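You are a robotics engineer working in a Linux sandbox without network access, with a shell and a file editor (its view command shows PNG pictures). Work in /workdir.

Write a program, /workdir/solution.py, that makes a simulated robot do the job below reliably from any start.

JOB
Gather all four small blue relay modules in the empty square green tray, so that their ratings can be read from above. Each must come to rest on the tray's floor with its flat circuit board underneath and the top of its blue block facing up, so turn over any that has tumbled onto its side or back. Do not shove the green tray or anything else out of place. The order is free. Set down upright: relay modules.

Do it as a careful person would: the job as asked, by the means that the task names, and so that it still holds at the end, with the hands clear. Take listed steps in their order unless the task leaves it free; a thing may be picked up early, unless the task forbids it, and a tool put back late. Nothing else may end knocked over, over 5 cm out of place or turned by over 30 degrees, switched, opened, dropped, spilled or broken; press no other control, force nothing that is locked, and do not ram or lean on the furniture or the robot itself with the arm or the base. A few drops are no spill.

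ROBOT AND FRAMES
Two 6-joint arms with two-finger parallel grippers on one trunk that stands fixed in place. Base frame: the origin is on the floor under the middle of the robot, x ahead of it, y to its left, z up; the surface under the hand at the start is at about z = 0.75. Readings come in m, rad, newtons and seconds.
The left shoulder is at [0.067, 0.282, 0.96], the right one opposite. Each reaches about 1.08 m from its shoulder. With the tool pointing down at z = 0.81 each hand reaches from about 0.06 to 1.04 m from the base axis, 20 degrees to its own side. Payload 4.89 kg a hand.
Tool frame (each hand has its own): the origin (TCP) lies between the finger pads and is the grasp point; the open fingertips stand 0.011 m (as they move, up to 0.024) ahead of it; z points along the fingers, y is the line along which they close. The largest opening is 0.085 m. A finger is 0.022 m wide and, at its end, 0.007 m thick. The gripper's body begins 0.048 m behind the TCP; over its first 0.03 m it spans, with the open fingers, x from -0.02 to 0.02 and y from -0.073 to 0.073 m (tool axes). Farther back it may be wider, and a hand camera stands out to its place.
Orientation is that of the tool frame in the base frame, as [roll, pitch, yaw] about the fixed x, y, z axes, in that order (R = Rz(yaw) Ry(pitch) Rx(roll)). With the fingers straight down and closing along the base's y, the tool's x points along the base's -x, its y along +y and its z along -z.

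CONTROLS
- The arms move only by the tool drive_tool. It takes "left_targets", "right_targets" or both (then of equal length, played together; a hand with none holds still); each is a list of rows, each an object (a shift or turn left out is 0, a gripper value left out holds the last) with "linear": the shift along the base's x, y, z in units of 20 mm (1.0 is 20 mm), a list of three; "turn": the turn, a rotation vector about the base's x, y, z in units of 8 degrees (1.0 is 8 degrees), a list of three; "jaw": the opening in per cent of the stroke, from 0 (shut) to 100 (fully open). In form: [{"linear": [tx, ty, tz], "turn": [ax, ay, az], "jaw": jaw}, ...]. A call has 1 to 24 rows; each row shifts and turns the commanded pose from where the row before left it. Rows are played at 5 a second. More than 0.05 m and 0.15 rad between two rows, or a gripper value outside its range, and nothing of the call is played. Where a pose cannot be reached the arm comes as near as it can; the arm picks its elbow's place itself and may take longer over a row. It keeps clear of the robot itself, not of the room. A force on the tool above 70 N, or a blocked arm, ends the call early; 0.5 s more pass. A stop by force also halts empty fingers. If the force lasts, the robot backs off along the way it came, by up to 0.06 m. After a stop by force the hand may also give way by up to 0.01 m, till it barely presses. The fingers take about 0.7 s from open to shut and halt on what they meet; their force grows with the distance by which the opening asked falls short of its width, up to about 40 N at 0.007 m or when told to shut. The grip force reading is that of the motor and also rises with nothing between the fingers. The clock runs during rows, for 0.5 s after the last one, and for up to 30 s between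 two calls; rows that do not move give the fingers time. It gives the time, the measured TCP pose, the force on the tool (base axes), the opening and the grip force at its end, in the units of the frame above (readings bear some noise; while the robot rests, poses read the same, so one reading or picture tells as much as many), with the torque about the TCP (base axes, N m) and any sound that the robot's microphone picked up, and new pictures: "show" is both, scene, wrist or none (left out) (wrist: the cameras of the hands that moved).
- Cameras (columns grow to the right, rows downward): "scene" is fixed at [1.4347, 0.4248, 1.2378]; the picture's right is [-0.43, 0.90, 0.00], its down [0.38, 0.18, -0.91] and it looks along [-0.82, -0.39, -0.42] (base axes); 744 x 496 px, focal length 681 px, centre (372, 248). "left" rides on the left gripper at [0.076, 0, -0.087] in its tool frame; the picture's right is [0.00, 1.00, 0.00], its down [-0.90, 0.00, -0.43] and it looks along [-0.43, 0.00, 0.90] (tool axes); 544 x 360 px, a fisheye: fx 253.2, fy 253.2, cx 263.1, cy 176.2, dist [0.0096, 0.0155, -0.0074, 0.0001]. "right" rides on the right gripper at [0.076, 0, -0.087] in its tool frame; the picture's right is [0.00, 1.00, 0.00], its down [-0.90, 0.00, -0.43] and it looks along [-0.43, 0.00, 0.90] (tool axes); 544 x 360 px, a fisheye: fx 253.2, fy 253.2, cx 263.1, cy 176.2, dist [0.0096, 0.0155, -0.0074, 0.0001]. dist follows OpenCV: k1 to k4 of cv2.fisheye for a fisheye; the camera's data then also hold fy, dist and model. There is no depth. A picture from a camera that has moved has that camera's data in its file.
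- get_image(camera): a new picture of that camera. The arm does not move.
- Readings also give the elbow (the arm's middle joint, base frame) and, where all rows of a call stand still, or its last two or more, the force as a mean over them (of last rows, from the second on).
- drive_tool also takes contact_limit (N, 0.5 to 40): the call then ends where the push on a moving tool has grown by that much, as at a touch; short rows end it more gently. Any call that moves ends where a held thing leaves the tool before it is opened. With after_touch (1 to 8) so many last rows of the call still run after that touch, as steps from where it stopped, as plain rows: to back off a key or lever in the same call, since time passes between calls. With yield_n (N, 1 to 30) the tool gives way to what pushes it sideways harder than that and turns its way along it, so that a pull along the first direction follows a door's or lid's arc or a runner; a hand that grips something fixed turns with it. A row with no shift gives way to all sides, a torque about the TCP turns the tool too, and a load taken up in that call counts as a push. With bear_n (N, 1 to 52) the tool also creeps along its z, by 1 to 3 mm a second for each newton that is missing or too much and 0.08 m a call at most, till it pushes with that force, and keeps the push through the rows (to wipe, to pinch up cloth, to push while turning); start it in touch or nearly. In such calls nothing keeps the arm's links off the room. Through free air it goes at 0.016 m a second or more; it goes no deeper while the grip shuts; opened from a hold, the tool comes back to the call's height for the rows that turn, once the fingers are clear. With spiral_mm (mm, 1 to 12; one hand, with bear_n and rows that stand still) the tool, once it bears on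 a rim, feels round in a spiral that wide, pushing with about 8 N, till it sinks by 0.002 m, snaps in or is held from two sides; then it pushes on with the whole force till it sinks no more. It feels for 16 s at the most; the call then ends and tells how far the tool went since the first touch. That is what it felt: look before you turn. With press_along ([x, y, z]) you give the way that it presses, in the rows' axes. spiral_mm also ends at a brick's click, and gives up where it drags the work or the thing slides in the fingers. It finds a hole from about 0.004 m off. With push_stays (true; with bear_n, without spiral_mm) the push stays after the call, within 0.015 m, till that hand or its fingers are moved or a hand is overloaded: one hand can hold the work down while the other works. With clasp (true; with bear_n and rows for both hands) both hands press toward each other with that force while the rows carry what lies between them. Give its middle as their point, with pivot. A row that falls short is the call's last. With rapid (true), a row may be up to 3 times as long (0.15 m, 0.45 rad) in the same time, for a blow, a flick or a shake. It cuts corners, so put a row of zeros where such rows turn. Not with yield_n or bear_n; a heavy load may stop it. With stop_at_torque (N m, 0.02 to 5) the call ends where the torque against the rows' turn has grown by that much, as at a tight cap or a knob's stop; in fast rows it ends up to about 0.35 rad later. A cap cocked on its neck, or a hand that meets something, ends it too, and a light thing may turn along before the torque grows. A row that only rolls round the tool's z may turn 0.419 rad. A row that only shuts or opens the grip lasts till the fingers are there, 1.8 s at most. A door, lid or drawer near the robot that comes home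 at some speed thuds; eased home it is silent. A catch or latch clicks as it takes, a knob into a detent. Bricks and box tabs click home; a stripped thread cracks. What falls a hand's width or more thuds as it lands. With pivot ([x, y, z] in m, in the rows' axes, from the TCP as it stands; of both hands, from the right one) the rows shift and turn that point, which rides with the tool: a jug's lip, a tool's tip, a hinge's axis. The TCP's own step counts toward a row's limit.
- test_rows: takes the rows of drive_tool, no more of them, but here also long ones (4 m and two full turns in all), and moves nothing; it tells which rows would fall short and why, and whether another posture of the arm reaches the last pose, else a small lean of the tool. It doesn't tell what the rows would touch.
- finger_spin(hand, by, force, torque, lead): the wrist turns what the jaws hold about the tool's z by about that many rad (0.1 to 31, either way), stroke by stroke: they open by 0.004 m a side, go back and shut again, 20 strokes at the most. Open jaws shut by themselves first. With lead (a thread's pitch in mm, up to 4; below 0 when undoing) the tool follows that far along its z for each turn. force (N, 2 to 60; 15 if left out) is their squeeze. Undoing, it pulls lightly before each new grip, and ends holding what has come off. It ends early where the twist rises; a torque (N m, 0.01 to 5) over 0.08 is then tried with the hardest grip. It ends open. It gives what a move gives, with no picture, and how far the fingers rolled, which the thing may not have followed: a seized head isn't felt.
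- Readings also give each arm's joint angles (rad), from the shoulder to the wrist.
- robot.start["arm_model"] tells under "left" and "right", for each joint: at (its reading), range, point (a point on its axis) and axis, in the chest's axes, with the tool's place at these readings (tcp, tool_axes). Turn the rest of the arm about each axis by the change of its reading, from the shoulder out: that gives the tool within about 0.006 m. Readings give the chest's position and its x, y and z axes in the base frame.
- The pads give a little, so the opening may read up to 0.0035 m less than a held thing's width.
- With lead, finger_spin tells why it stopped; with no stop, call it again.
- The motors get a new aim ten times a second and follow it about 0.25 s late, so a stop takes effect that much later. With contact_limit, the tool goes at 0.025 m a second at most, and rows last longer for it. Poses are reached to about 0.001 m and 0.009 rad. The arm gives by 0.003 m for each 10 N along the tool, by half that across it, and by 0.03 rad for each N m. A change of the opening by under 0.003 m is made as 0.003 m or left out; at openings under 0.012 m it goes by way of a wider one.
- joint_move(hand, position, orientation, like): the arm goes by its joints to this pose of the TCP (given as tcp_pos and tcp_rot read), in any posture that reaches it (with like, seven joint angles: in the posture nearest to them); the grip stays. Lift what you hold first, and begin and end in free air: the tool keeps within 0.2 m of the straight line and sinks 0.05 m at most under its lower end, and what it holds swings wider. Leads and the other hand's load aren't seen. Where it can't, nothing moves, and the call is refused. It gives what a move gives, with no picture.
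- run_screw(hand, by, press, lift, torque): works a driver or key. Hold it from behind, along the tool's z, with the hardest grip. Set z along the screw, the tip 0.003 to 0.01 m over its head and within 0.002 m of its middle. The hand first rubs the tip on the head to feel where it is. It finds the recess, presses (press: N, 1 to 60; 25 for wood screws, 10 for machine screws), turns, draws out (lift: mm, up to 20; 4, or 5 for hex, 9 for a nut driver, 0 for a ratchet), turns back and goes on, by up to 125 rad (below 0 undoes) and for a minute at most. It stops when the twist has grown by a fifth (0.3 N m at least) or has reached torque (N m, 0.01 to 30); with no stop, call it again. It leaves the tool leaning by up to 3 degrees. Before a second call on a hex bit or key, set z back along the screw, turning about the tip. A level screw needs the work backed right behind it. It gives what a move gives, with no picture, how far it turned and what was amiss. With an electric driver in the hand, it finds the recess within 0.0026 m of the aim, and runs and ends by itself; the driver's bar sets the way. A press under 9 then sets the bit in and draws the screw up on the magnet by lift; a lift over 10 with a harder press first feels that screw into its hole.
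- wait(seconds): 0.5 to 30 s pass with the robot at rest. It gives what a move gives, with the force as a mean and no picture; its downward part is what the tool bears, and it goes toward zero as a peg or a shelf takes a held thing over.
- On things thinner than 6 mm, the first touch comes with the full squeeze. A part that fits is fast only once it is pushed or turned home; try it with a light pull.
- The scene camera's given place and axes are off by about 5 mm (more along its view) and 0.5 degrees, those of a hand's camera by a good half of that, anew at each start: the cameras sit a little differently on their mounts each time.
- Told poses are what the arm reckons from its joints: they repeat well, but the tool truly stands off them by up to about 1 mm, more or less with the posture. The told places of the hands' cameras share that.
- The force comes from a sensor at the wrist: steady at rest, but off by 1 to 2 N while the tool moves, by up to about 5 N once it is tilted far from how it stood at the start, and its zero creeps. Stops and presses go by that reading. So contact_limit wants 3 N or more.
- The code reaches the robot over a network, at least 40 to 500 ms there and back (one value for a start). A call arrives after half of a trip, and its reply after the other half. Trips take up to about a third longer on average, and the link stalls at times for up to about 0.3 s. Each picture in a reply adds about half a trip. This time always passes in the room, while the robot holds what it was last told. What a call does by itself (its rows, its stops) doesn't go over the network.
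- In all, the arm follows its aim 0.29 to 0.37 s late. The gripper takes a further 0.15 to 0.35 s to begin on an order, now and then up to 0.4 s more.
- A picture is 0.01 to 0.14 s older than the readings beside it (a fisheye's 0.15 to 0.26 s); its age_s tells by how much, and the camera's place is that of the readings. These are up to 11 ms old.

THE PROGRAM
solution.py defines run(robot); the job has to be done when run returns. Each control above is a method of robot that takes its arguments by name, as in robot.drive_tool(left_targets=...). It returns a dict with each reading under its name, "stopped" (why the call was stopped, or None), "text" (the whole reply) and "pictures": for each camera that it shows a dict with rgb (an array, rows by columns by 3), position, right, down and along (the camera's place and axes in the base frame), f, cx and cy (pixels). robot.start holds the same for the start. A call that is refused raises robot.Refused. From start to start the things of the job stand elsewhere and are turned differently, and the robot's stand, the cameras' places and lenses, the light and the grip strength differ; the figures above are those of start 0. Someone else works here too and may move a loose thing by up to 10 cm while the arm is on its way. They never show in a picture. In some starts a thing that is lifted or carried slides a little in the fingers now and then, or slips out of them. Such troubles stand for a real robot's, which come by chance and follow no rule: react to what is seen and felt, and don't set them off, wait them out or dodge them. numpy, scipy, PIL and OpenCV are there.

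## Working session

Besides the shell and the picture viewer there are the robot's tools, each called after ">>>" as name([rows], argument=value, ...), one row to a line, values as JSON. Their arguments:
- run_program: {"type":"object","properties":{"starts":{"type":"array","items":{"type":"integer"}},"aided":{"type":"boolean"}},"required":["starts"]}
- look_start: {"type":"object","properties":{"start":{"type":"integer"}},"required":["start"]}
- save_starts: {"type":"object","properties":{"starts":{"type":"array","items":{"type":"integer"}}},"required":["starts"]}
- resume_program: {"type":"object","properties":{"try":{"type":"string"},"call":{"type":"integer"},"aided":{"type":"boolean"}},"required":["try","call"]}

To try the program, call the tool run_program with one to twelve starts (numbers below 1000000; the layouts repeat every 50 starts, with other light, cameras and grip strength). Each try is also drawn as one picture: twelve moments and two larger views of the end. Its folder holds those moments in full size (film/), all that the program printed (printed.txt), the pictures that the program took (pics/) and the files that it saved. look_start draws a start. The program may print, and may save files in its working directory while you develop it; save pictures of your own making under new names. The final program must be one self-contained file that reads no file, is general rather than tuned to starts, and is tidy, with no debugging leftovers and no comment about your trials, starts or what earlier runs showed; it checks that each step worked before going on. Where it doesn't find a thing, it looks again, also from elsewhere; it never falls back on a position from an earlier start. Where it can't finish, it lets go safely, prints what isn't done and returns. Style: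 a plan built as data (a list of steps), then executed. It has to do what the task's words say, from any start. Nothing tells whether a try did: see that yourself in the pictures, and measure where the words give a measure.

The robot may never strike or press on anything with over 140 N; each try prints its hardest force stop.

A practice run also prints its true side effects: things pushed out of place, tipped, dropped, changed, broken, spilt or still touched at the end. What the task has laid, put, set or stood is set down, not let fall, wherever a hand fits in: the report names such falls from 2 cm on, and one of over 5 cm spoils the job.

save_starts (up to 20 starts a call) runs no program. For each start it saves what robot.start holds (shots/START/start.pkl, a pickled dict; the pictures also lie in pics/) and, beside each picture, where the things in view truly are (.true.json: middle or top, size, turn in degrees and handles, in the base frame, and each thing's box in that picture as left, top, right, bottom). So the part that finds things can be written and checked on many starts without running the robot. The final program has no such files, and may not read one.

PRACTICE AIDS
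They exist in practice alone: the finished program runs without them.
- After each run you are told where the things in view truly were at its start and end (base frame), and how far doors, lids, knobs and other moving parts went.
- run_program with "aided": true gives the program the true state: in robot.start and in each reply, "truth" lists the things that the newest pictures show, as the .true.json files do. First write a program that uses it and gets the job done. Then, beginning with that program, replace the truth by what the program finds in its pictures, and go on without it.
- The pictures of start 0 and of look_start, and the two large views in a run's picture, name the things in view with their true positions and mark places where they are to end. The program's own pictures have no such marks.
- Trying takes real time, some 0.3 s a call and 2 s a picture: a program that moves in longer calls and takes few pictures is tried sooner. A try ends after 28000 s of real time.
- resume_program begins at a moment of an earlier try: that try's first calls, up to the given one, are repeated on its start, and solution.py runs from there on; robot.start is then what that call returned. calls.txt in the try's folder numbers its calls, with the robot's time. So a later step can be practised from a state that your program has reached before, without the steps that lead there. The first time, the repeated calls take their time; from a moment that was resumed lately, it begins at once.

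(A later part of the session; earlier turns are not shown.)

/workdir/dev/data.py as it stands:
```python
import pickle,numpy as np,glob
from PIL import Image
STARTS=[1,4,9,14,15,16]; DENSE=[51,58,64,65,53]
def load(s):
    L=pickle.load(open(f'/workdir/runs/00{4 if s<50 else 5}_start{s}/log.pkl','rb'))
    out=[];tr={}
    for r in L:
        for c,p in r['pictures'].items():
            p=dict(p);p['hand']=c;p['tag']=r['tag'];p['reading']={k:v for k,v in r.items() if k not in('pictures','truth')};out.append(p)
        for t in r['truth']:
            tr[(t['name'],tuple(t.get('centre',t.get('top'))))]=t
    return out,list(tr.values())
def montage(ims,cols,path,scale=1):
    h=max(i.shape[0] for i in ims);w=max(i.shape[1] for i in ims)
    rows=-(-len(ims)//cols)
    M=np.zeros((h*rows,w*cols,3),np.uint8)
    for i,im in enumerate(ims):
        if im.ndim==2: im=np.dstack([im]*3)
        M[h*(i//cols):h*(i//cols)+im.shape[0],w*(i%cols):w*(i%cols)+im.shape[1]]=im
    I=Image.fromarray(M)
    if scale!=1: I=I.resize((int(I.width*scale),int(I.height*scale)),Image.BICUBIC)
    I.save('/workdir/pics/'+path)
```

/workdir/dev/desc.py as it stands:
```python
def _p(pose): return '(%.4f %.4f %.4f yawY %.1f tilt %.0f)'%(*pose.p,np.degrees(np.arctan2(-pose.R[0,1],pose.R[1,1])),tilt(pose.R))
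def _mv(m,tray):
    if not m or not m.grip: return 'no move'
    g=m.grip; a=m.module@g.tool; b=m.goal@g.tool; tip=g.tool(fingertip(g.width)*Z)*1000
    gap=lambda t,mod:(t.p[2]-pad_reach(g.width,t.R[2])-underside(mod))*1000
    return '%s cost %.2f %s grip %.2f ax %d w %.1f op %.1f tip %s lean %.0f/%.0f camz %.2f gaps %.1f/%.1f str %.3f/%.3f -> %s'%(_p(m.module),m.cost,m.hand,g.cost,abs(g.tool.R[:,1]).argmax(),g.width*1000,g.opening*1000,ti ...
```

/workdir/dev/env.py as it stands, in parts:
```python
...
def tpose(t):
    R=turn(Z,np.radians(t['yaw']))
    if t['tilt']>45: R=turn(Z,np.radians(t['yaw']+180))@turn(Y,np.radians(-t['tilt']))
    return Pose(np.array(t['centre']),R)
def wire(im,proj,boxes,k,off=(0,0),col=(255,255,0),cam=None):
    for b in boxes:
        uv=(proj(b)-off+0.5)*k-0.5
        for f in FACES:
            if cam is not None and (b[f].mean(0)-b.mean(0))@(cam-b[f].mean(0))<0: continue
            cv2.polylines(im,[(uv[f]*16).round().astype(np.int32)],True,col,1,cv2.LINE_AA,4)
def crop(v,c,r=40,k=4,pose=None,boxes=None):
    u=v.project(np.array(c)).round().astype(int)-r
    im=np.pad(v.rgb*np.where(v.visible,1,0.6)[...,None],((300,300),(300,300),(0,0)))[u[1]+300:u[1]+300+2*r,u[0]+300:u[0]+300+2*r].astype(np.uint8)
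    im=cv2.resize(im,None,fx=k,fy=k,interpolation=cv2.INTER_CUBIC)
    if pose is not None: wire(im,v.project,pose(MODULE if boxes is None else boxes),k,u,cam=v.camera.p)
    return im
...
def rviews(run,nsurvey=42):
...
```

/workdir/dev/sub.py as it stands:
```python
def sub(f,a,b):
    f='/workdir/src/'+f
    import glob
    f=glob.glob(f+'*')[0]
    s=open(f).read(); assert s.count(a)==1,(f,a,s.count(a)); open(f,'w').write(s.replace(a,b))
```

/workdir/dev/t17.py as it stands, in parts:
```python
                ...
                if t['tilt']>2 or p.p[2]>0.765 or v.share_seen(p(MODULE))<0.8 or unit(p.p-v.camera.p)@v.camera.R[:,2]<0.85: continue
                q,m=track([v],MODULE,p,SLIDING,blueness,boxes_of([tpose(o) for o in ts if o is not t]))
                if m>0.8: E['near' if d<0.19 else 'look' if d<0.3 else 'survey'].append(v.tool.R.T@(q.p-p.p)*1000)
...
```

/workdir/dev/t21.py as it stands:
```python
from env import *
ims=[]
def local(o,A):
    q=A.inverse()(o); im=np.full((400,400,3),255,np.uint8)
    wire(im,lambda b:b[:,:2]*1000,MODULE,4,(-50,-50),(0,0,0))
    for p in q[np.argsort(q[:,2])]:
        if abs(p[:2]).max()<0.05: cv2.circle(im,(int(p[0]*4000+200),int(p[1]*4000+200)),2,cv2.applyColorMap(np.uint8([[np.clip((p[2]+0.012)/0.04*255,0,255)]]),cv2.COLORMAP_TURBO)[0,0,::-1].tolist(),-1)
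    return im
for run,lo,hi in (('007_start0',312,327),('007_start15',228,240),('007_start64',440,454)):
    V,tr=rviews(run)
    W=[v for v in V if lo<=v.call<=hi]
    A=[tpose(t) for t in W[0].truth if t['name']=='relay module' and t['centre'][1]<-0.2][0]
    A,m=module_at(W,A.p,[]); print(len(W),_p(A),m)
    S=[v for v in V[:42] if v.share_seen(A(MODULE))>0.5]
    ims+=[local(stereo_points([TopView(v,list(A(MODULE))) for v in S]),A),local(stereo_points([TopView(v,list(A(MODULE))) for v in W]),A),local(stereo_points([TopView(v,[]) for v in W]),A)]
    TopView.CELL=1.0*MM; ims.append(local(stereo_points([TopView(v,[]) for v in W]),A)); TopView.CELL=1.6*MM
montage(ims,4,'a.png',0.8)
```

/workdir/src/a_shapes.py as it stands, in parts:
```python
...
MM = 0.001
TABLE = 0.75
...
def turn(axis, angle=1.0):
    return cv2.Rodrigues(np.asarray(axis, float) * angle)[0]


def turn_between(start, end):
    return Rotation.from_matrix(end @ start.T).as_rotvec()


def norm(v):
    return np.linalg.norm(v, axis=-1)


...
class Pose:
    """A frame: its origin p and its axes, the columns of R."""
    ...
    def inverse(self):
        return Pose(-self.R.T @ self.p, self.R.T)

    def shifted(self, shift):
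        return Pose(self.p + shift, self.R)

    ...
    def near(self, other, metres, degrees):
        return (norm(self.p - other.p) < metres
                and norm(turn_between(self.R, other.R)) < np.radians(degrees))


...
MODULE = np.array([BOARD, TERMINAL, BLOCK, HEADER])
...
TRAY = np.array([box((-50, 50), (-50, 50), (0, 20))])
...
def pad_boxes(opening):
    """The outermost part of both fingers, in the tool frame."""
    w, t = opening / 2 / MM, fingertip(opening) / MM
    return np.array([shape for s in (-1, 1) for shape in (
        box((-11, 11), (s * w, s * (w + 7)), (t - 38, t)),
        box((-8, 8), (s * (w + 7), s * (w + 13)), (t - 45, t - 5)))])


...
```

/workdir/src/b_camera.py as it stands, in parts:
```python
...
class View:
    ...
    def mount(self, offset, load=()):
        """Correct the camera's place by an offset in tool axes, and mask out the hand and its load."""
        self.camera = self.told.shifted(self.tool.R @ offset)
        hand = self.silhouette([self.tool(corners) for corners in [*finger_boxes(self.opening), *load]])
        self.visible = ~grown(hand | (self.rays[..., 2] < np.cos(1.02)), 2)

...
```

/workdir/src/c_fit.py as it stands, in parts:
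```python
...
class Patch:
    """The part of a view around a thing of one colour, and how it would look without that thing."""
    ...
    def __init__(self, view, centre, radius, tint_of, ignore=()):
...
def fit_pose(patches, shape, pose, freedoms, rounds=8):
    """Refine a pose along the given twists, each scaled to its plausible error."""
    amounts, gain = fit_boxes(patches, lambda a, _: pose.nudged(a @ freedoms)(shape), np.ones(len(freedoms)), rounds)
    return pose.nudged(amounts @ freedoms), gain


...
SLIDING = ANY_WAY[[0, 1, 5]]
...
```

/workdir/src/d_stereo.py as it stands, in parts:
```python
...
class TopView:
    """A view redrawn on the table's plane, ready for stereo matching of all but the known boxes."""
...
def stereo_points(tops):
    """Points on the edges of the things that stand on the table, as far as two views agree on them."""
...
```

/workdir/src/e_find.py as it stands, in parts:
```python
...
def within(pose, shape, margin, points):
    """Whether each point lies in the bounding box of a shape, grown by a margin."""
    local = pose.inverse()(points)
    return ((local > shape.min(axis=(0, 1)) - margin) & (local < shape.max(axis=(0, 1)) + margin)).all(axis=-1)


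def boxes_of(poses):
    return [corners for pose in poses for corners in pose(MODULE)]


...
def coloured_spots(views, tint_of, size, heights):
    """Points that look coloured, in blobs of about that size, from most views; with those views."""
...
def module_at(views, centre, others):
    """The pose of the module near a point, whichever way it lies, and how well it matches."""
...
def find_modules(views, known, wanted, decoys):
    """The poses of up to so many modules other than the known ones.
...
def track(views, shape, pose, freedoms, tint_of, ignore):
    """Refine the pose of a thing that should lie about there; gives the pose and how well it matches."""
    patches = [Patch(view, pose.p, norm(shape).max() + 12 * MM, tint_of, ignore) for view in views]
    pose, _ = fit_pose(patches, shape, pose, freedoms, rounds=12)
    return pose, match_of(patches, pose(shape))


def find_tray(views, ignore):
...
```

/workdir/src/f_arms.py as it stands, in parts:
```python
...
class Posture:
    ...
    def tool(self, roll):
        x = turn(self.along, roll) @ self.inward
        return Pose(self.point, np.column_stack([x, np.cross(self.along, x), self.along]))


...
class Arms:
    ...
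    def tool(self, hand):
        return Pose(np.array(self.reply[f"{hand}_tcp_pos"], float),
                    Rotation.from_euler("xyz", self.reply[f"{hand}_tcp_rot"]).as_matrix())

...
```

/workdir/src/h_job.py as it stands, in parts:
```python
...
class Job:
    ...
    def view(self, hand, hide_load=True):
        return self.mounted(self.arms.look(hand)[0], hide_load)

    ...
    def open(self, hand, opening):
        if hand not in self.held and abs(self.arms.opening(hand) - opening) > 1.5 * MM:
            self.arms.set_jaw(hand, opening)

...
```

View /workdir/pics/a.png

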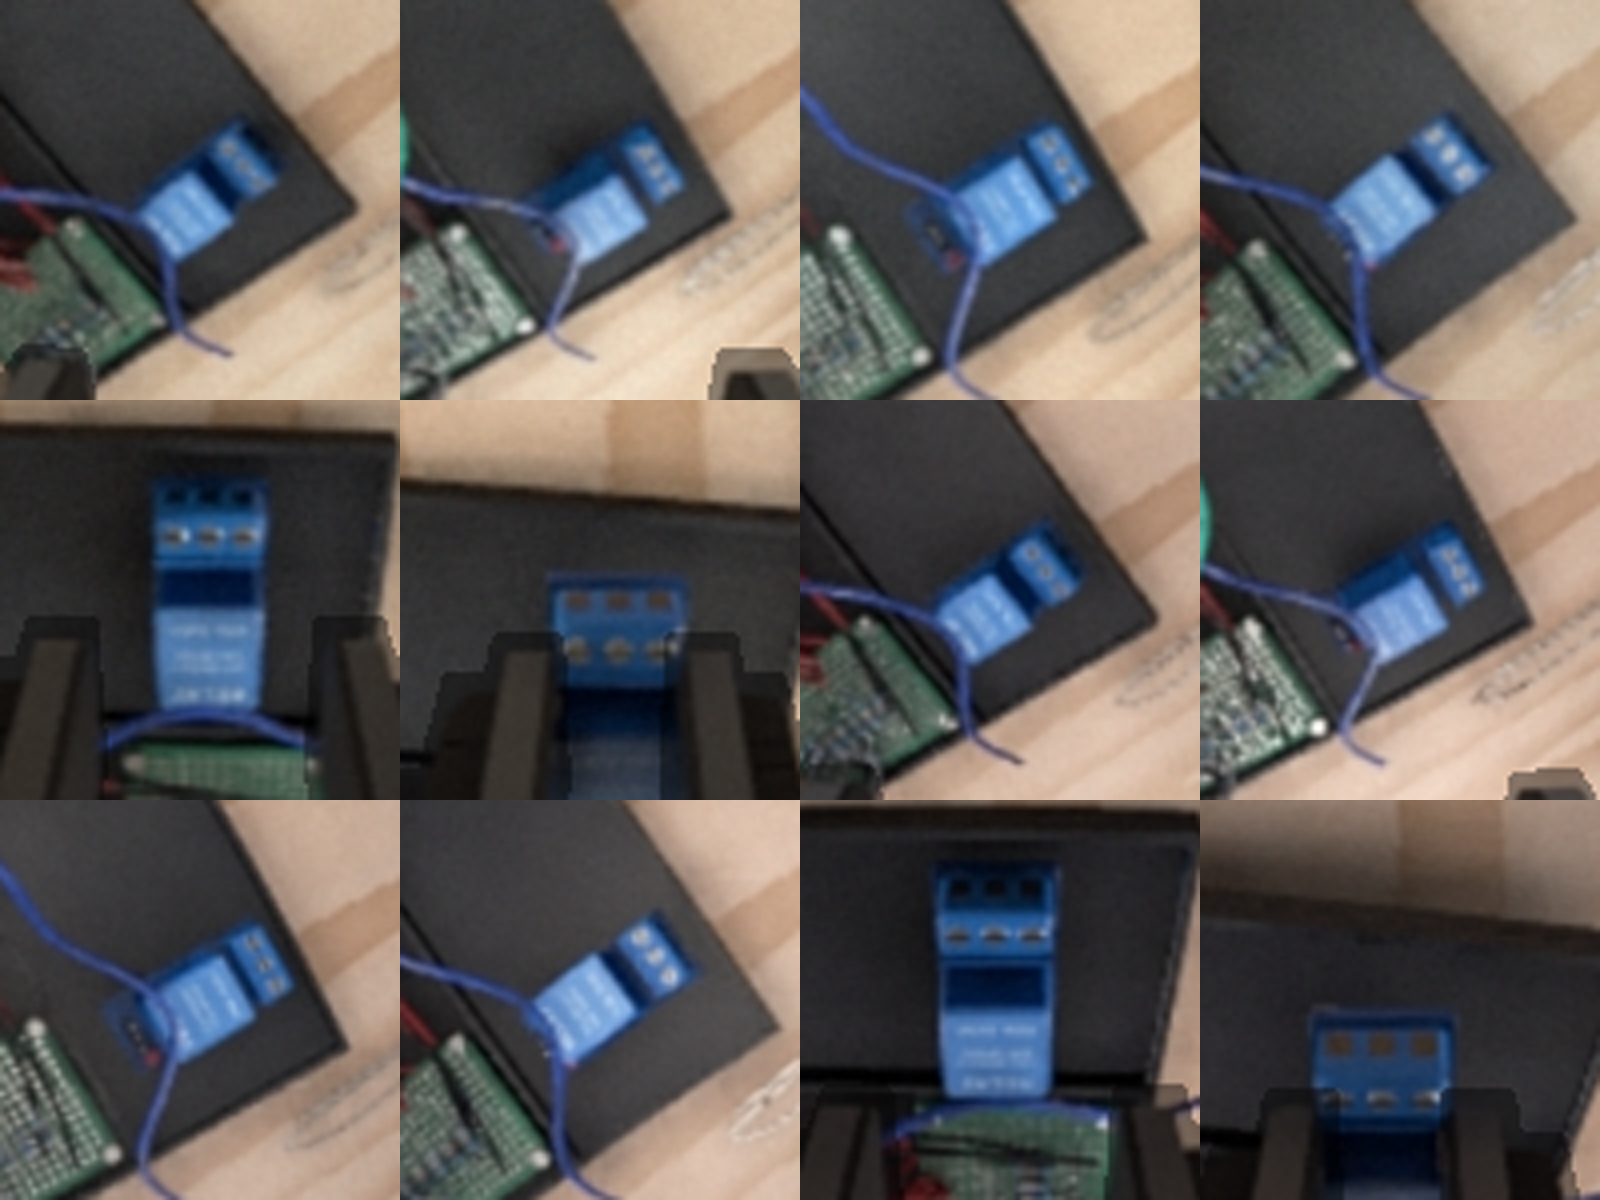

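```bash
cd /workdir/dev && echo "__all__=[n for n in dir() if not n.startswith('__')]" >> env.py && OMP_NUM_THREADS=1 python t21.py
```

```text
4 (0.8399 -0.2489 0.7630 yawY -51.0 tilt 0) 0.8570505204870807
4 (0.8059 -0.2128 0.7629 yawY -50.9 tilt 0) 0.8705945865017336
4 (0.8767 -0.2843 0.7630 yawY -51.0 tilt 0) 0.8602903684768967
```

View /workdir/pics/a.png

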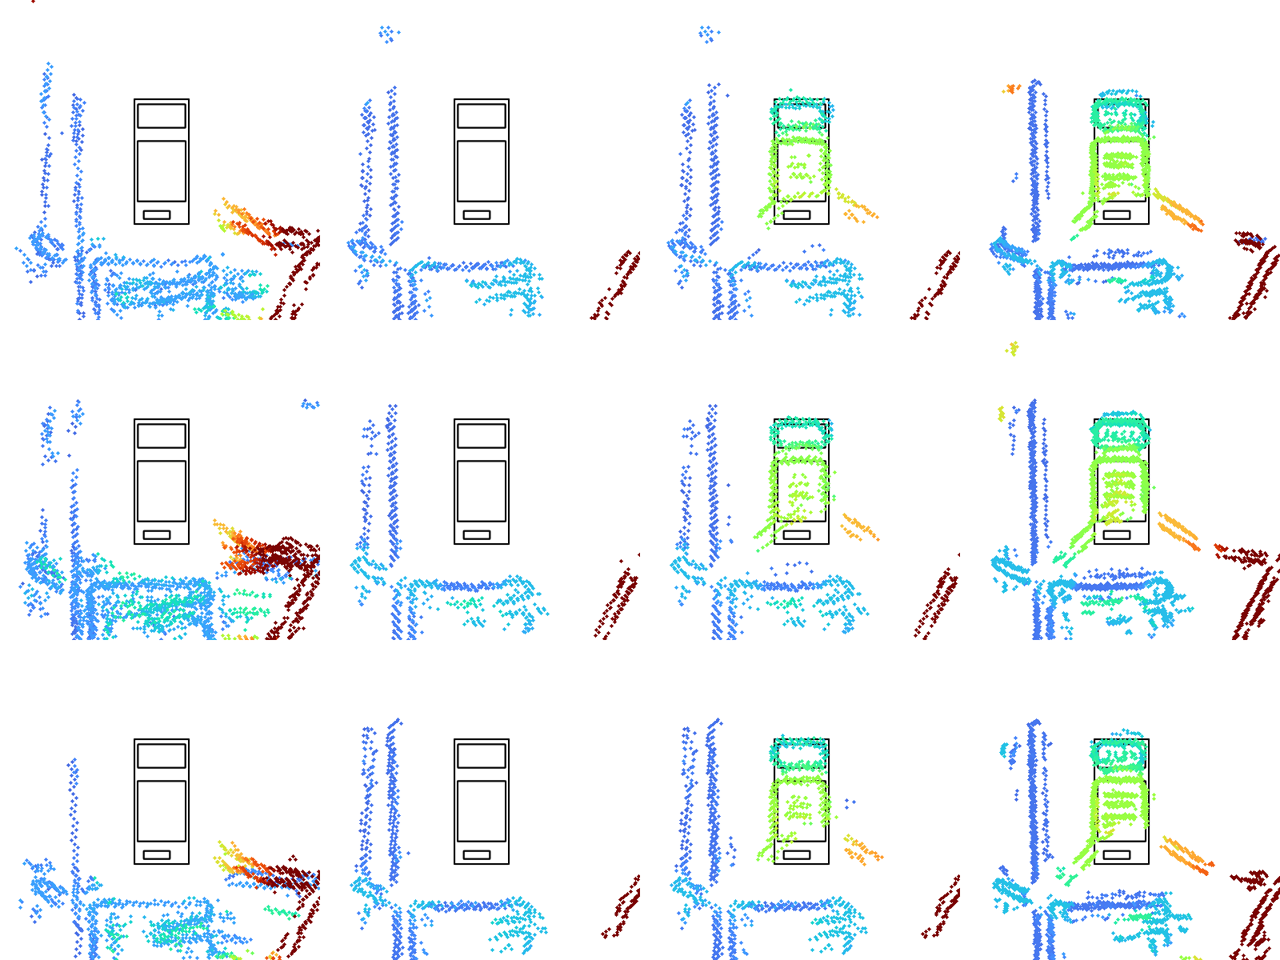

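```bash
cd /workdir/dev && cat >> env.py <<'E'
def looks(V):
    out=[];i=42
    while i+3<len(V):
        W=V[i:i+4]
        if all(v.hand==W[0].hand for v in W) and all(b.call-a.call==3 for a,b in zip(W,W[1:])): out.append(W); i+=4
        else: i+=1
    return out
def tmods(W):
    return list({tuple(t['centre']):t for v in W for t in v.truth if t['name']=='relay module'}.values())
__all__=[n for n in dir() if not n.startswith('__')]
E
cat > t22.py <<'E'
from env import *
ims=[]
for run in sys.argv[1:]:
    V,tr=rviews(run)
    tray=[np.array(t['centre']) for t in tr if t['name']=='pin tray' and 'centre' in t][0]
    for W in looks(V):
        if W[0].opening<0.08: continue
        c=np.mean([v.tool.p for v in W],0)
        T=[t for t in tmods(W) if norm((c-t['centre'])[:2])<0.08]
        F=find_modules(W,[],len(T),[])
        s=''
        for t in T:
            m=min(F,key=lambda m:norm(m.p-t['centre']),default=None)
            s+=' MISS' if m is None or norm(m.p-t['centre'])>0.006 else ' %s'%((m.p-t['centre'])*1000).round(1)
        if norm((c-tray)[:2])>0.04:
            for cell in (1.6,1.1):
                TopView.CELL=cell*MM; t0=time.time()
                o=stereo_points([TopView(v,[]) for v in W])
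                for m in F: o=o[~within(m,MODULE,4*MM,o)]
                s+=' ghosts %s %.0fs'%([int(within(m,MODULE,12*MM,o).sum()) for m in F],time.time()-t0)
        print(run,W[-1].call,c[:2].round(2),s,flush=True)
        if 'MISS' in s: ims+=[crop(v,T[0]['centre'],60,3) for v in W]
if ims: montage(ims,4,'m%s.png'%sys.argv[1][-1])
E
export OMP_NUM_THREADS=1; python t22.py 007_start0 007_start51 >/tmp/o1 & python t22.py 007_start64 007_start15; wait; cat /tmp/o1
```

```text
007_start64 98 [ 0.37 -0.08]  [ 1.5 -0.6 -0.3] ghosts [20] 2s ghosts [25] 4s
007_start64 157 [0.69 0.12]  [ 1.9 -0.9  1.2]
007_start64 173 [0.89 0.32]  ghosts [] 1s ghosts [] 3s
007_start64 437 [0.71 0.12]  [-2.2  0.6  1. ] [-1.8  0.9  1.4]
007_start64 453 [ 0.88 -0.26]  [-0.3 -1.3  1. ] ghosts [42] 2s ghosts [116] 4s
007_start15 100 [ 0.3  -0.04]  [ 1.   0.  -0.3] ghosts [1] 2s ghosts [62] 3s
007_start15 130 [0.4  0.03]  [ 1.  -0.6 -0.3] ghosts [2] 2s ghosts [0] 3s
007_start15 142 [0.36 0.  ]  [ 1.1 -0.4 -0.3] ghosts [14] 2s ghosts [34] 3s
007_start15 167 [0.36 0.01]  [ 0.9 -0.4 -0.3] ghosts [24] 2s ghosts [7] 3s
007_start15 179 [ 0.36 -0.  ]  [ 1.  -0.4 -0.3] ghosts [12] 1s ghosts [0] 3s
007_start15 224 [0.63 0.2 ]  [-0.4 -3.8  1.2]
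007_start15 239 [ 0.8  -0.19]  [-0.1 -0.8  0.9] ghosts [51] 1s ghosts [142] 3s
007_start15 268 [ 0.8 -0.2]  [ 0.9 -0.3  0.6] ghosts [59] 1s ghosts [108] 3s
007_start15 284 [0.56 0.03]  [ 0.1 -0.2  0.1] ghosts [3] 2s ghosts [14] 3s
007_start15 339 [ 0.52 -0.01]  [-1.9 -3.4  0.1] ghosts [52] 1s ghosts [48] 3s
007_start15 353 [0.78 0.13]  MISS ghosts [106] 2s ghosts [134] 4s
007_start15 370 [ 0.5  -0.02]  [-0.   0.1  0.1] ghosts [5] 1s ghosts [31] 3s
007_start15 399 [ 0.44 -0.08]  [ 0.2 -0.1  0.1] ghosts [23] 1s ghosts [25] 2s
007_start15 411 [ 0.44 -0.06]  [ 0.2 -0.3  0.1] ghosts [45] 1s ghosts [13] 2s
007_start15 449 [ 0.46 -0.11]  [-2.1 -1.2 -0.3] ghosts [0] 1s ghosts [0] 3s
007_start15 490 [0.63 0.19]  [-0.9 -3.5  1. ] [-0.5 -3.6  0.8]
007_start15 507 [ 0.81 -0.19]  [ 0.9 -0.2  0.7] ghosts [52] 2s ghosts [127] 3s
007_start0 100 [ 0.53 -0.03]  [ 0.6  1.5 -0.3] ghosts [0] 1s ghosts [0] 3s
007_start0 120 [0.55 0.02]  [ 2.3 -2.   0.1] [ 2.  -1.4 -0.3] ghosts [0, 0] 1s ghosts [0, 4] 3s
007_start0 180 [0.67 0.16]  [ 1.5 -0.7  0.3]
007_start0 193 [0.82 0.43]  [ 2.2 -0.3 -0.3] ghosts [3] 1s ghosts [10] 3s
007_start0 309 [0.67 0.16]  [ 1.8 -1.3  0.2] [ 1.4 -0.7  0.3]
007_start0 326 [ 0.84 -0.23]  [-1.1 -1.9  1. ] ghosts [43] 2s ghosts [104] 3s
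007_start51 99 [0.7  0.24]  [0.2 0.2 1.2] ghosts [92] 1s ghosts [60] 3s
007_start51 181 [0.71 0.13]  [ 2.  -0.3  1.4]
007_start51 194 [ 0.67 -0.05]  [1.5 0.  0.1] [ 1.4 -0.1  1.4] ghosts [17, 47] 1s ghosts [18, 38] 3s
007_start51 222 [0.71 0.13]  MISS MISS
007_start51 408 [0.69 0.09]  MISS MISS
007_start51 454 [0.74 0.24]  [ 1.7  0.3 -0.3] ghosts [14] 1s ghosts [11] 3s
007_start51 513 [0.71 0.13]  [1.4 0.2 0.8] [1.5 0.3 0.5]
007_start51 528 [ 0.88 -0.3 ]  [0.2 0.8 1.1] ghosts [286] 2s ghosts [445] 4s
007_start51 542 [ 0.65 -0.06]  [0.7 0.1 0.1] ghosts [28] 2s ghosts [15] 3s
007_start51 589 [ 0.52 -0.15]  [ 0.5 -0.9 -0.3] ghosts [0] 2s ghosts [0] 3s
007_start51 794 [0.69 0.12]  [ 1.6 -1.3  0.8] [ 1.  -1.3  0.3] [ 1.1 -1.1  0.5]
007_start51 812 [0.71 0.12]  [ 1.6 -0.1  1.4] [1.2 0.  1.5] [1.2 0.3 1.1]
```

```bash
cd /workdir/dev && python - <<'E'
from sub import sub
sub('c_','''pad_boxes(view.opening)[::2] + 1.3 * MM * X  # their rounded edge shows a little short''','''pad_boxes(view.opening)[::2] + (0.8 * MM, 0, MM)  # as their rounded outline shows''')
E
cat > t23.py <<'E'
from env import *
ims=[]
for run in sys.argv[1:]:
    V,tr=rviews(run)
    t=[t for t in tr if t['name']=='pin tray' and 'centre' in t][0]
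    tray=Pose(np.r_[t['centre'][:2],TABLE],turn(Z,np.pi/4)); seen=[]
    for v in V:
        if v.tool.p[2]<0.83 and norm((v.tool.p-tray.p)[:2])<0.05 and not any(v.tool.near(u,0.01,10) for u in seen):
            seen.append(v.tool)
            M=[tpose(t) for t in v.truth if t['name']=='relay module']
            held=min(M,key=lambda m:norm(m.p-v.tool.p))
            v.mount(v.tool.R.T@(v.camera.p-v.told.p),(v.tool.inverse()@held)(1.3*MODULE))
            q,m=track([v],TRAY,tray.shifted([0.002,-0.002,0]),SLIDING,greenness,boxes_of(M))
            print(run,v.call,v.hand,(v.tool.R.T@(q.p-tray.p)*1000).round(1),'%.1f'%np.degrees(turn_between(tray.R,q.R)[2]),'m %.2f'%m)
            im=v.rgb.astype(np.uint8).copy(); wire(im,v.project,q(TRAY),1,cam=v.camera.p); ims.append(im[60:,80:460])
montage(ims[::3][:8],4,'a.png')
E
OMP_NUM_THREADS=1 python t23.py 007_start{0,51,64,15}
```

```text
007_start0 138 left [-4.  -2.7 -0.1] -0.8 m 0.87
007_start0 212 left [ 0.4 -0.7 -0. ] -0.4 m 0.99
007_start0 238 left [ 0.4 -0.7 -0. ] -0.5 m 0.99
007_start0 262 left [-3.8 -0.6  0. ] 1.8 m 0.90
007_start0 288 left [-2.1 -1.4 -0.2] 0.8 m 0.92
007_start0 344 right [-1.9  0.9  0.2] -0.2 m 0.92
007_start51 117 left [-5.9 -1.1 -0. ] 0.3 m 0.91
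007_start51 414 left [-1.  -0.4 -0. ] 0.0 m 0.81
007_start51 431 left [-0.9 -0.5  0.1] -0.3 m 0.82
007_start51 472 left [-4.7 -1.7  0. ] -0.2 m 0.82
007_start51 607 right [-0.2 -1.   0. ] -0.2 m 0.93
007_start51 613 right [-0.5 -0.4  0.4] 0.1 m 0.86
007_start51 619 right [-2.9 -0.6  1.3] -0.2 m 0.89
007_start51 625 right [-2.6 -0.9  1.1] -0.0 m 0.83
007_start51 651 right [-3.2 -1.   1.3] 0.9 m 0.79
007_start51 726 right [-2.2 -1.   0.9] 0.7 m 0.80
007_start51 768 right [-1.5 -0.6  1.6] 0.1 m 0.84
007_start51 774 right [-1.4 -1.2  0.7] -0.1 m 0.91
007_start64 116 right [-1.4  1.2  0. ] 1.9 m 0.92
007_start64 191 left [-0.6  1.5  0.2] -0.3 m 0.85
007_start64 197 left [-0.6  1.5  0.4] -0.2 m 0.84
007_start64 225 left [-0.7 -0.4  0.5] -0.2 m 0.99
007_start64 232 left [-1.1  1.4  0.4] 0.0 m 0.81
007_start64 320 left [-0.2 -0.3  0.1] -0.6 m 0.94
007_start64 365 left [-0.2 -0.3  0.1] -0.2 m 0.99
007_start64 390 left [-2.6  1.3  1.4] -0.3 m 0.84
007_start64 471 right [-1.8 -0.1  0.2] -0.2 m 0.92
007_start64 477 right [-1.7 -0.3  0.6] -0.3 m 0.84
007_start64 519 right [-2.3 -0.1  1.1] 1.1 m 0.73
007_start64 543 right [ 0.1 -0.1 -0. ] -0.2 m 0.78
007_start15 197 left [-4.2 -0.6  0. ] 0.7 m 0.84
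007_start15 469 left [ 1.5 -1.2 -0. ] 0.5 m 0.76
007_start15 526 right [-3.6 -2.4 -0. ] -0.4 m 0.82
007_start15 556 right [-1.9 -2.2 -0.2] -0.2 m 0.81
```

View /workdir/pics/a.png

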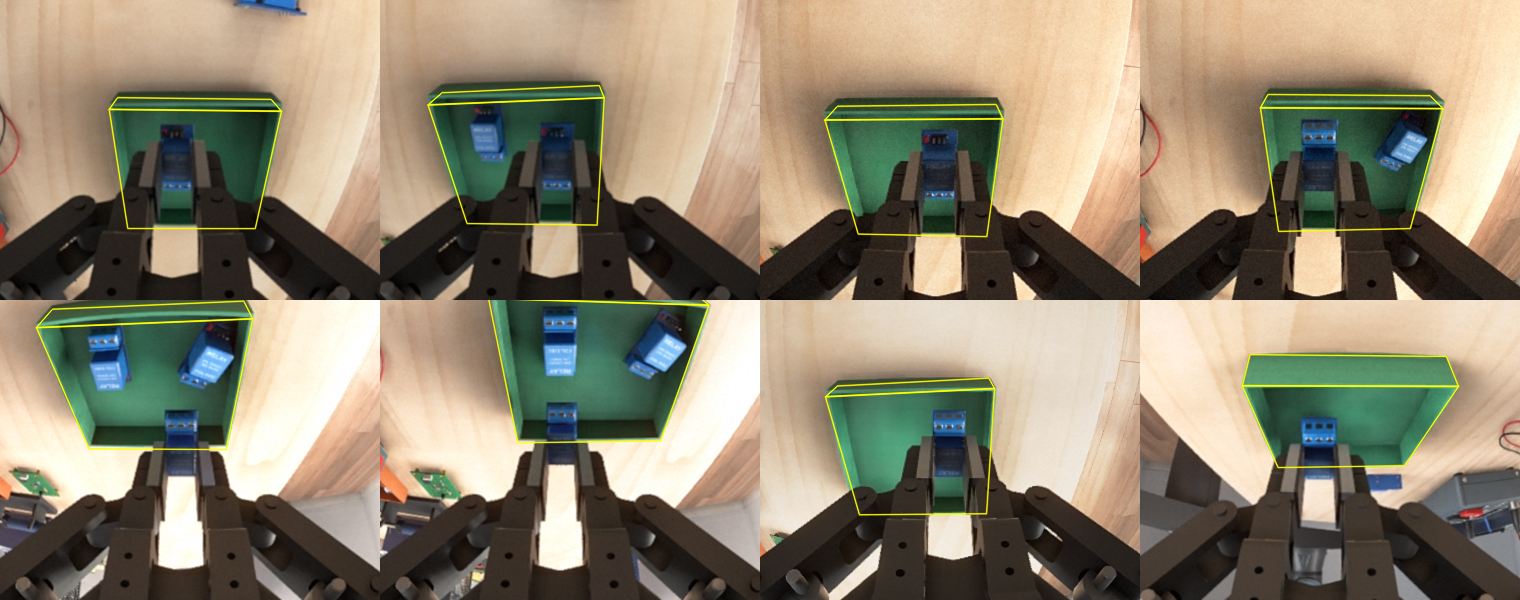

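```bash
cd /workdir/dev && python - <<'E'
from sub import sub
sub('b_','''    return np.minimum(g - r, 2 * (g - b)) / 40
''','''    return np.minimum(g - r, 2 * (g - b)) / (6 + 0.12 * g)
''')
sub('c_','''    def __init__(self, view, centre, radius, tint_of, ignore=()):
''','''    def __init__(self, view, centre, radius, tint_of, ignore=(), outline_only=False):
''')
sub('c_','''        self.background = np.dstack([background, np.zeros_like(tint)])
''','''        if outline_only:
            rgb = background = np.zeros_like(rgb)
        self.background = np.dstack([background, np.zeros_like(tint)])
''')
sub('e_','''def track(views, shape, pose, freedoms, tint_of, ignore):
    """Refine the pose of a thing that should lie about there; gives the pose and how well it matches."""
    patches = [Patch(view, pose.p, norm(shape).max() + 12 * MM, tint_of, ignore) for view in views]
    pose, _ = fit_pose(patches, shape, pose, freedoms, rounds=12)
''','''def track(views, shape, pose, ignore):
    """Refine the pose of the tray or a module that should lie about there; also tells how well it matches."""
    tint_of, hollow = (greenness, True) if shape is TRAY else (blueness, False)
    patches = [Patch(view, pose.p, norm(shape).max() + 12 * MM, tint_of, ignore, hollow) for view in views]
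    pose, _ = fit_pose(patches, shape, pose, SLIDING, rounds=16)
''')
sub('e_','''Pose(np.r_[pose.p[:2], TABLE], pose.R), SLIDING, greenness, ignore)''','''Pose(np.r_[pose.p[:2], TABLE], pose.R), ignore)''')
E
sed -i 's/SLIDING,greenness,//; s/SLIDING,blueness,//' t23.py t17.py
cat >> t23.py <<'E'
for run in sys.argv[1:]:
    V,tr=rviews(run)
    t=[t for t in tr if t['name']=='pin tray' and 'centre' in t][0]; seen=[]
    for W in [V[:42]]+looks(V):
        if len(W)>4 or norm((np.mean([v.tool.p for v in W],0)-t['centre'])[:2])<0.04 and not any(W[0].tool.near(u,0.01,10) for u in seen):
            seen.append(W[0].tool)
            q=find_tray(W,boxes_of([tpose(t) for t in tmods(W)]))
            print(run,W[0].call,W[0].hand,None if q is None else (((q.p-t['centre'])*1000)[:2].round(1),_p(q)[-18:]))
E
OMP_NUM_THREADS=1 python t23.py 007_start{0,51,64,15}
```

```text
007_start0 138 left [-0.2 -1.9  0. ] -0.2 m 0.99
007_start0 212 left [ 0.8 -0.8 -0. ] -0.3 m 0.99
007_start0 238 left [ 0.8 -0.7 -0. ] -0.2 m 0.99
007_start0 262 left [ 0.1 -1.7 -0. ] -0.1 m 0.98
007_start0 288 left [ 0.3 -1.6  0. ] 0.0 m 0.98
007_start0 344 right [-0.4  1.2  0. ] -0.1 m 0.95
007_start51 117 left [-1.  -1.4 -0. ] -0.3 m 0.98
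007_start51 414 left [-0.2 -0.4 -0. ] -0.3 m 0.96
007_start51 431 left [-0.  -0.3  0. ] -0.1 m 0.96
007_start51 472 left [-0.8 -1.  -0. ] 0.0 m 0.97
007_start51 607 right [ 0.3 -0.4  0. ] 0.1 m 0.97
007_start51 613 right [-0.9 -0.2  0.8] -0.1 m 0.90
007_start51 619 right [-0.9 -0.2  0.4] 0.0 m 0.95
007_start51 625 right [-0.8 -0.4  0.4] -0.0 m 0.94
007_start51 651 right [-1.2 -0.6  0.5] -0.0 m 0.93
007_start51 726 right [-2.  -0.7  0.8] 0.1 m 0.95
007_start51 768 right [-1.9 -0.4  2. ] -0.2 m 0.91
007_start51 774 right [-1.7 -0.6  0.8] 0.0 m 0.96
007_start64 116 right [ 0.3 -0.1 -0. ] -0.5 m 0.99
007_start64 191 left [-1.1  1.8  0.5] -0.4 m 0.94
007_start64 197 left [-1.1  1.8  0.7] -0.3 m 0.93
007_start64 225 left [-0.6 -0.5  0.4] -0.2 m 0.99
007_start64 232 left [-1.4  1.4  0.5] -0.3 m 0.94
007_start64 320 left [ 0.2 -0.3 -0.1] -0.4 m 0.95
007_start64 365 left [ 0.  -0.5 -0. ] -0.3 m 0.99
007_start64 390 left [-2.   1.4  1. ] -0.4 m 0.97
007_start64 471 right [ 0.1  0.3 -0. ] -0.3 m 0.97
007_start64 477 right [ 0.2  0.3 -0.1] -0.3 m 0.95
007_start64 519 right [-0.1  0.3  0.1] -0.3 m 0.95
007_start64 543 right [ 0.   0.5 -0. ] -0.3 m 0.93
007_start15 197 left [ 2.4 -1.   0. ] 0.0 m 0.99
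007_start15 469 left [ 2.8 -1.2 -0. ] 0.2 m 0.97
007_start15 526 right [ 0.3 -1.6 -0. ] 0.1 m 0.98
007_start15 556 right [-0.1 -1.6 -0. ] 0.0 m 0.96
007_start0 3 left (array([-1.3,  0.5]), ' yawY 44.7 tilt 0)')
007_start0 144 left (array([ 2. , -1.3]), ' yawY 44.9 tilt 0)')
007_start0 224 left (array([-0.5,  0.8]), ' yawY 44.8 tilt 0)')
007_start0 353 right (array([-0.6, -2.7]), ' yawY 45.0 tilt 0)')
007_start51 3 left (array([ 0.7, -1. ]), ' yawY 44.8 tilt 0)')
007_start51 123 left (array([1.7, 0.4]), ' yawY 45.0 tilt 0)')
007_start51 399 left (array([-0.,  0.]), ' yawY 44.9 tilt 0)')
007_start51 637 right (array([ 1.3, -0.7]), ' yawY 45.1 tilt 0)')
007_start64 3 left (array([-0.2,  1.4]), ' yawY 44.7 tilt 0)')
007_start64 122 right (array([ 1.3, -0.5]), ' yawY 44.7 tilt 0)')
007_start64 210 left (array([-1.2,  1.3]), ' yawY 44.7 tilt 0)')
007_start64 245 left (array([0. , 1.2]), ' yawY 44.7 tilt 0)')
007_start15 3 left (array([ 0.2, -0.1]), ' yawY 45.0 tilt 0)')
007_start15 215 left (array([ 0. , -3.9]), ' yawY 45.2 tilt 0)')
007_start15 542 right (array([0.4, 0.2]), ' yawY 45.0 tilt 0)')
```

```bash
cd /workdir/dev && cat > t24.py <<'E'
from env import *
import env
ims=[]
for run,calls in (('007_start51',(222,408)),('007_start15',(353,))):
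    V,tr=rviews(run)
    for W in looks(V):
        if W[-1].call not in calls: continue
        c=np.mean([v.tool.p for v in W],0); print(run,c,[(t['centre'],t['yaw']) for t in tmods(W)])
        for point,showing in coloured_spots(W, relay_blueness, 17 * MM, TABLE + np.arange(9, 150, 3) * MM)[:6]:
            pose,m=module_at(showing,point,[])
            print('  ',point,len(showing),pose and _p(pose),round(m,2))
            if norm((point-c)[:2])<0.06 and len(ims)<4*(1+[222,408,353].index(W[-1].call)): ims+=[crop(v,point,45,4,pose) for v in W]
montage(ims,4,'a.png')
E
OMP_NUM_THREADS=1 python t24.py
```

```text
007_start51 [0.7073 0.1263 0.8901] [([0.877, -0.283, 0.762], -51.0), ([0.64, -0.038, 0.758], 155.0), ([0.665, 0.116, 0.761], 110.0), ([0.692, 0.107, 0.761], 155.0)]
   [0.6938 0.1084 0.762 ] 4 (0.6789 0.1115 0.7699 yawY -113.4 tilt 4) 0.54
   [0.667  0.1167 0.762 ] 4 (0.6786 0.1117 0.7699 yawY -112.3 tilt 0) 0.54
   [ 0.6429 -0.0336  0.762 ] 2 None 0.0
007_start51 [0.6949 0.0852 0.8896] [([0.877, -0.283, 0.762], -51.0), ([0.64, -0.038, 0.758], 155.0), ([0.665, 0.116, 0.761], 110.0), ([0.692, 0.107, 0.761], 155.0)]
   [0.692  0.1096 0.759 ] 4 (0.6905 0.1057 0.7691 yawY 157.7 tilt 93) 0.0
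   [0.6643 0.1158 0.762 ] 4 (0.6828 0.1152 0.7695 yawY 55.2 tilt 66) 0.56
   [ 0.6407 -0.0349  0.762 ] 4 (0.6395 -0.0384 0.7581 yawY -24.9 tilt 94) 0.93
007_start15 [0.7826 0.1328 0.9151] [([0.811, -0.211, 0.764], -22.0), ([0.514, -0.04, 0.758], -109.0), ([0.779, 0.114, 0.759], -38.0), ([0.606, 0.177, 0.761], 136.0)]
   [0.6043 0.1736 0.759 ] 4 (0.6056 0.1731 0.7613 yawY 135.4 tilt 0) 0.9
   [0.7787 0.1127 0.765 ] 4 (0.7778 0.1103 0.7587 yawY -37.9 tilt 0) 0.83
   [0.7988 0.0979 0.864 ] 2 None 0.0
   [0.7723 0.0314 0.783 ] 2 None 0.0
   [0.7691 0.091  0.897 ] 1 None 0.0
```

View /workdir/pics/a.png

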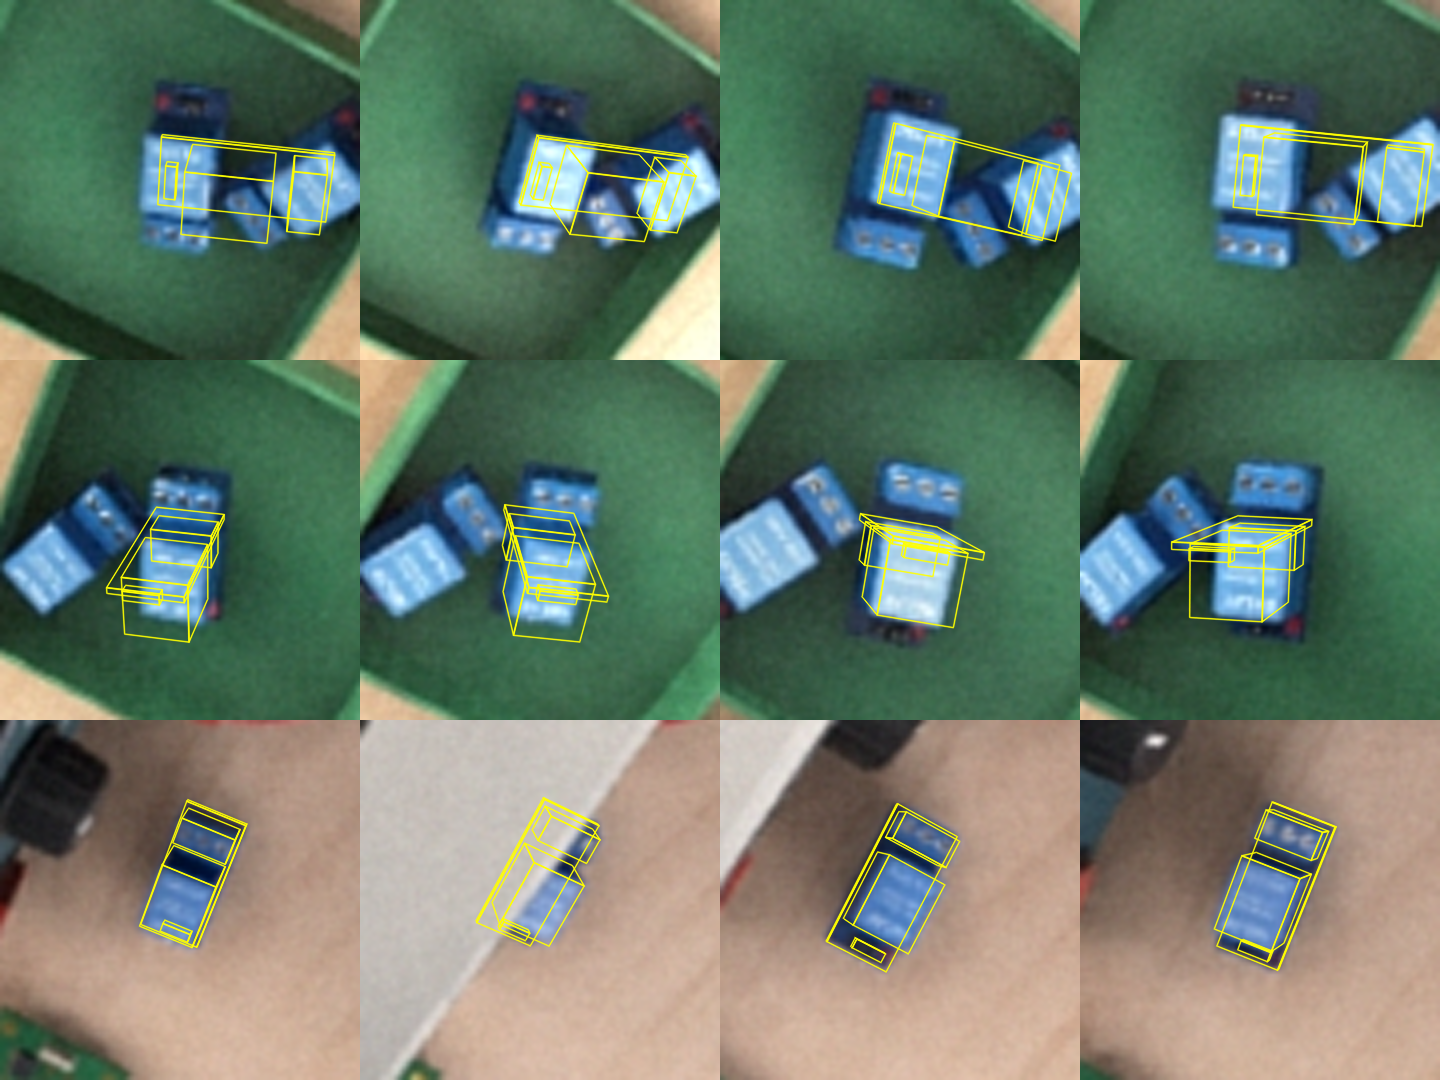

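```bash
cd /workdir/dev && cat > t25.py <<'E'
from env import *
exec(open('t21.py').read().split('for run')[0])
for run,calls in (('007_start51',(99,194,528,542)),('007_start15',(100,167,339,353,411)),('007_start64',(98,))):
    V,tr=rviews(run)
    for W in looks(V):
        if W[-1].call not in calls: continue
        c=np.mean([v.tool.p for v in W],0)
        t=min(tmods(W),key=lambda t:norm(c-t['centre'])); A,m=module_at(W,np.array(t['centre']),[tpose(o) for o in tmods(W) if o is not t])
        F=Pose(A.p,turn(Z,np.arctan2(-A.R[0,1],A.R[1,1])))
        ims+=[local(stereo_points([TopView(v,[]) for v in W]),F),crop(W[0],A.p,50,4)]
montage(ims,6,'a.png',0.65)
E
OMP_NUM_THREADS=1 python t25.py
```

```text
(no output)
```

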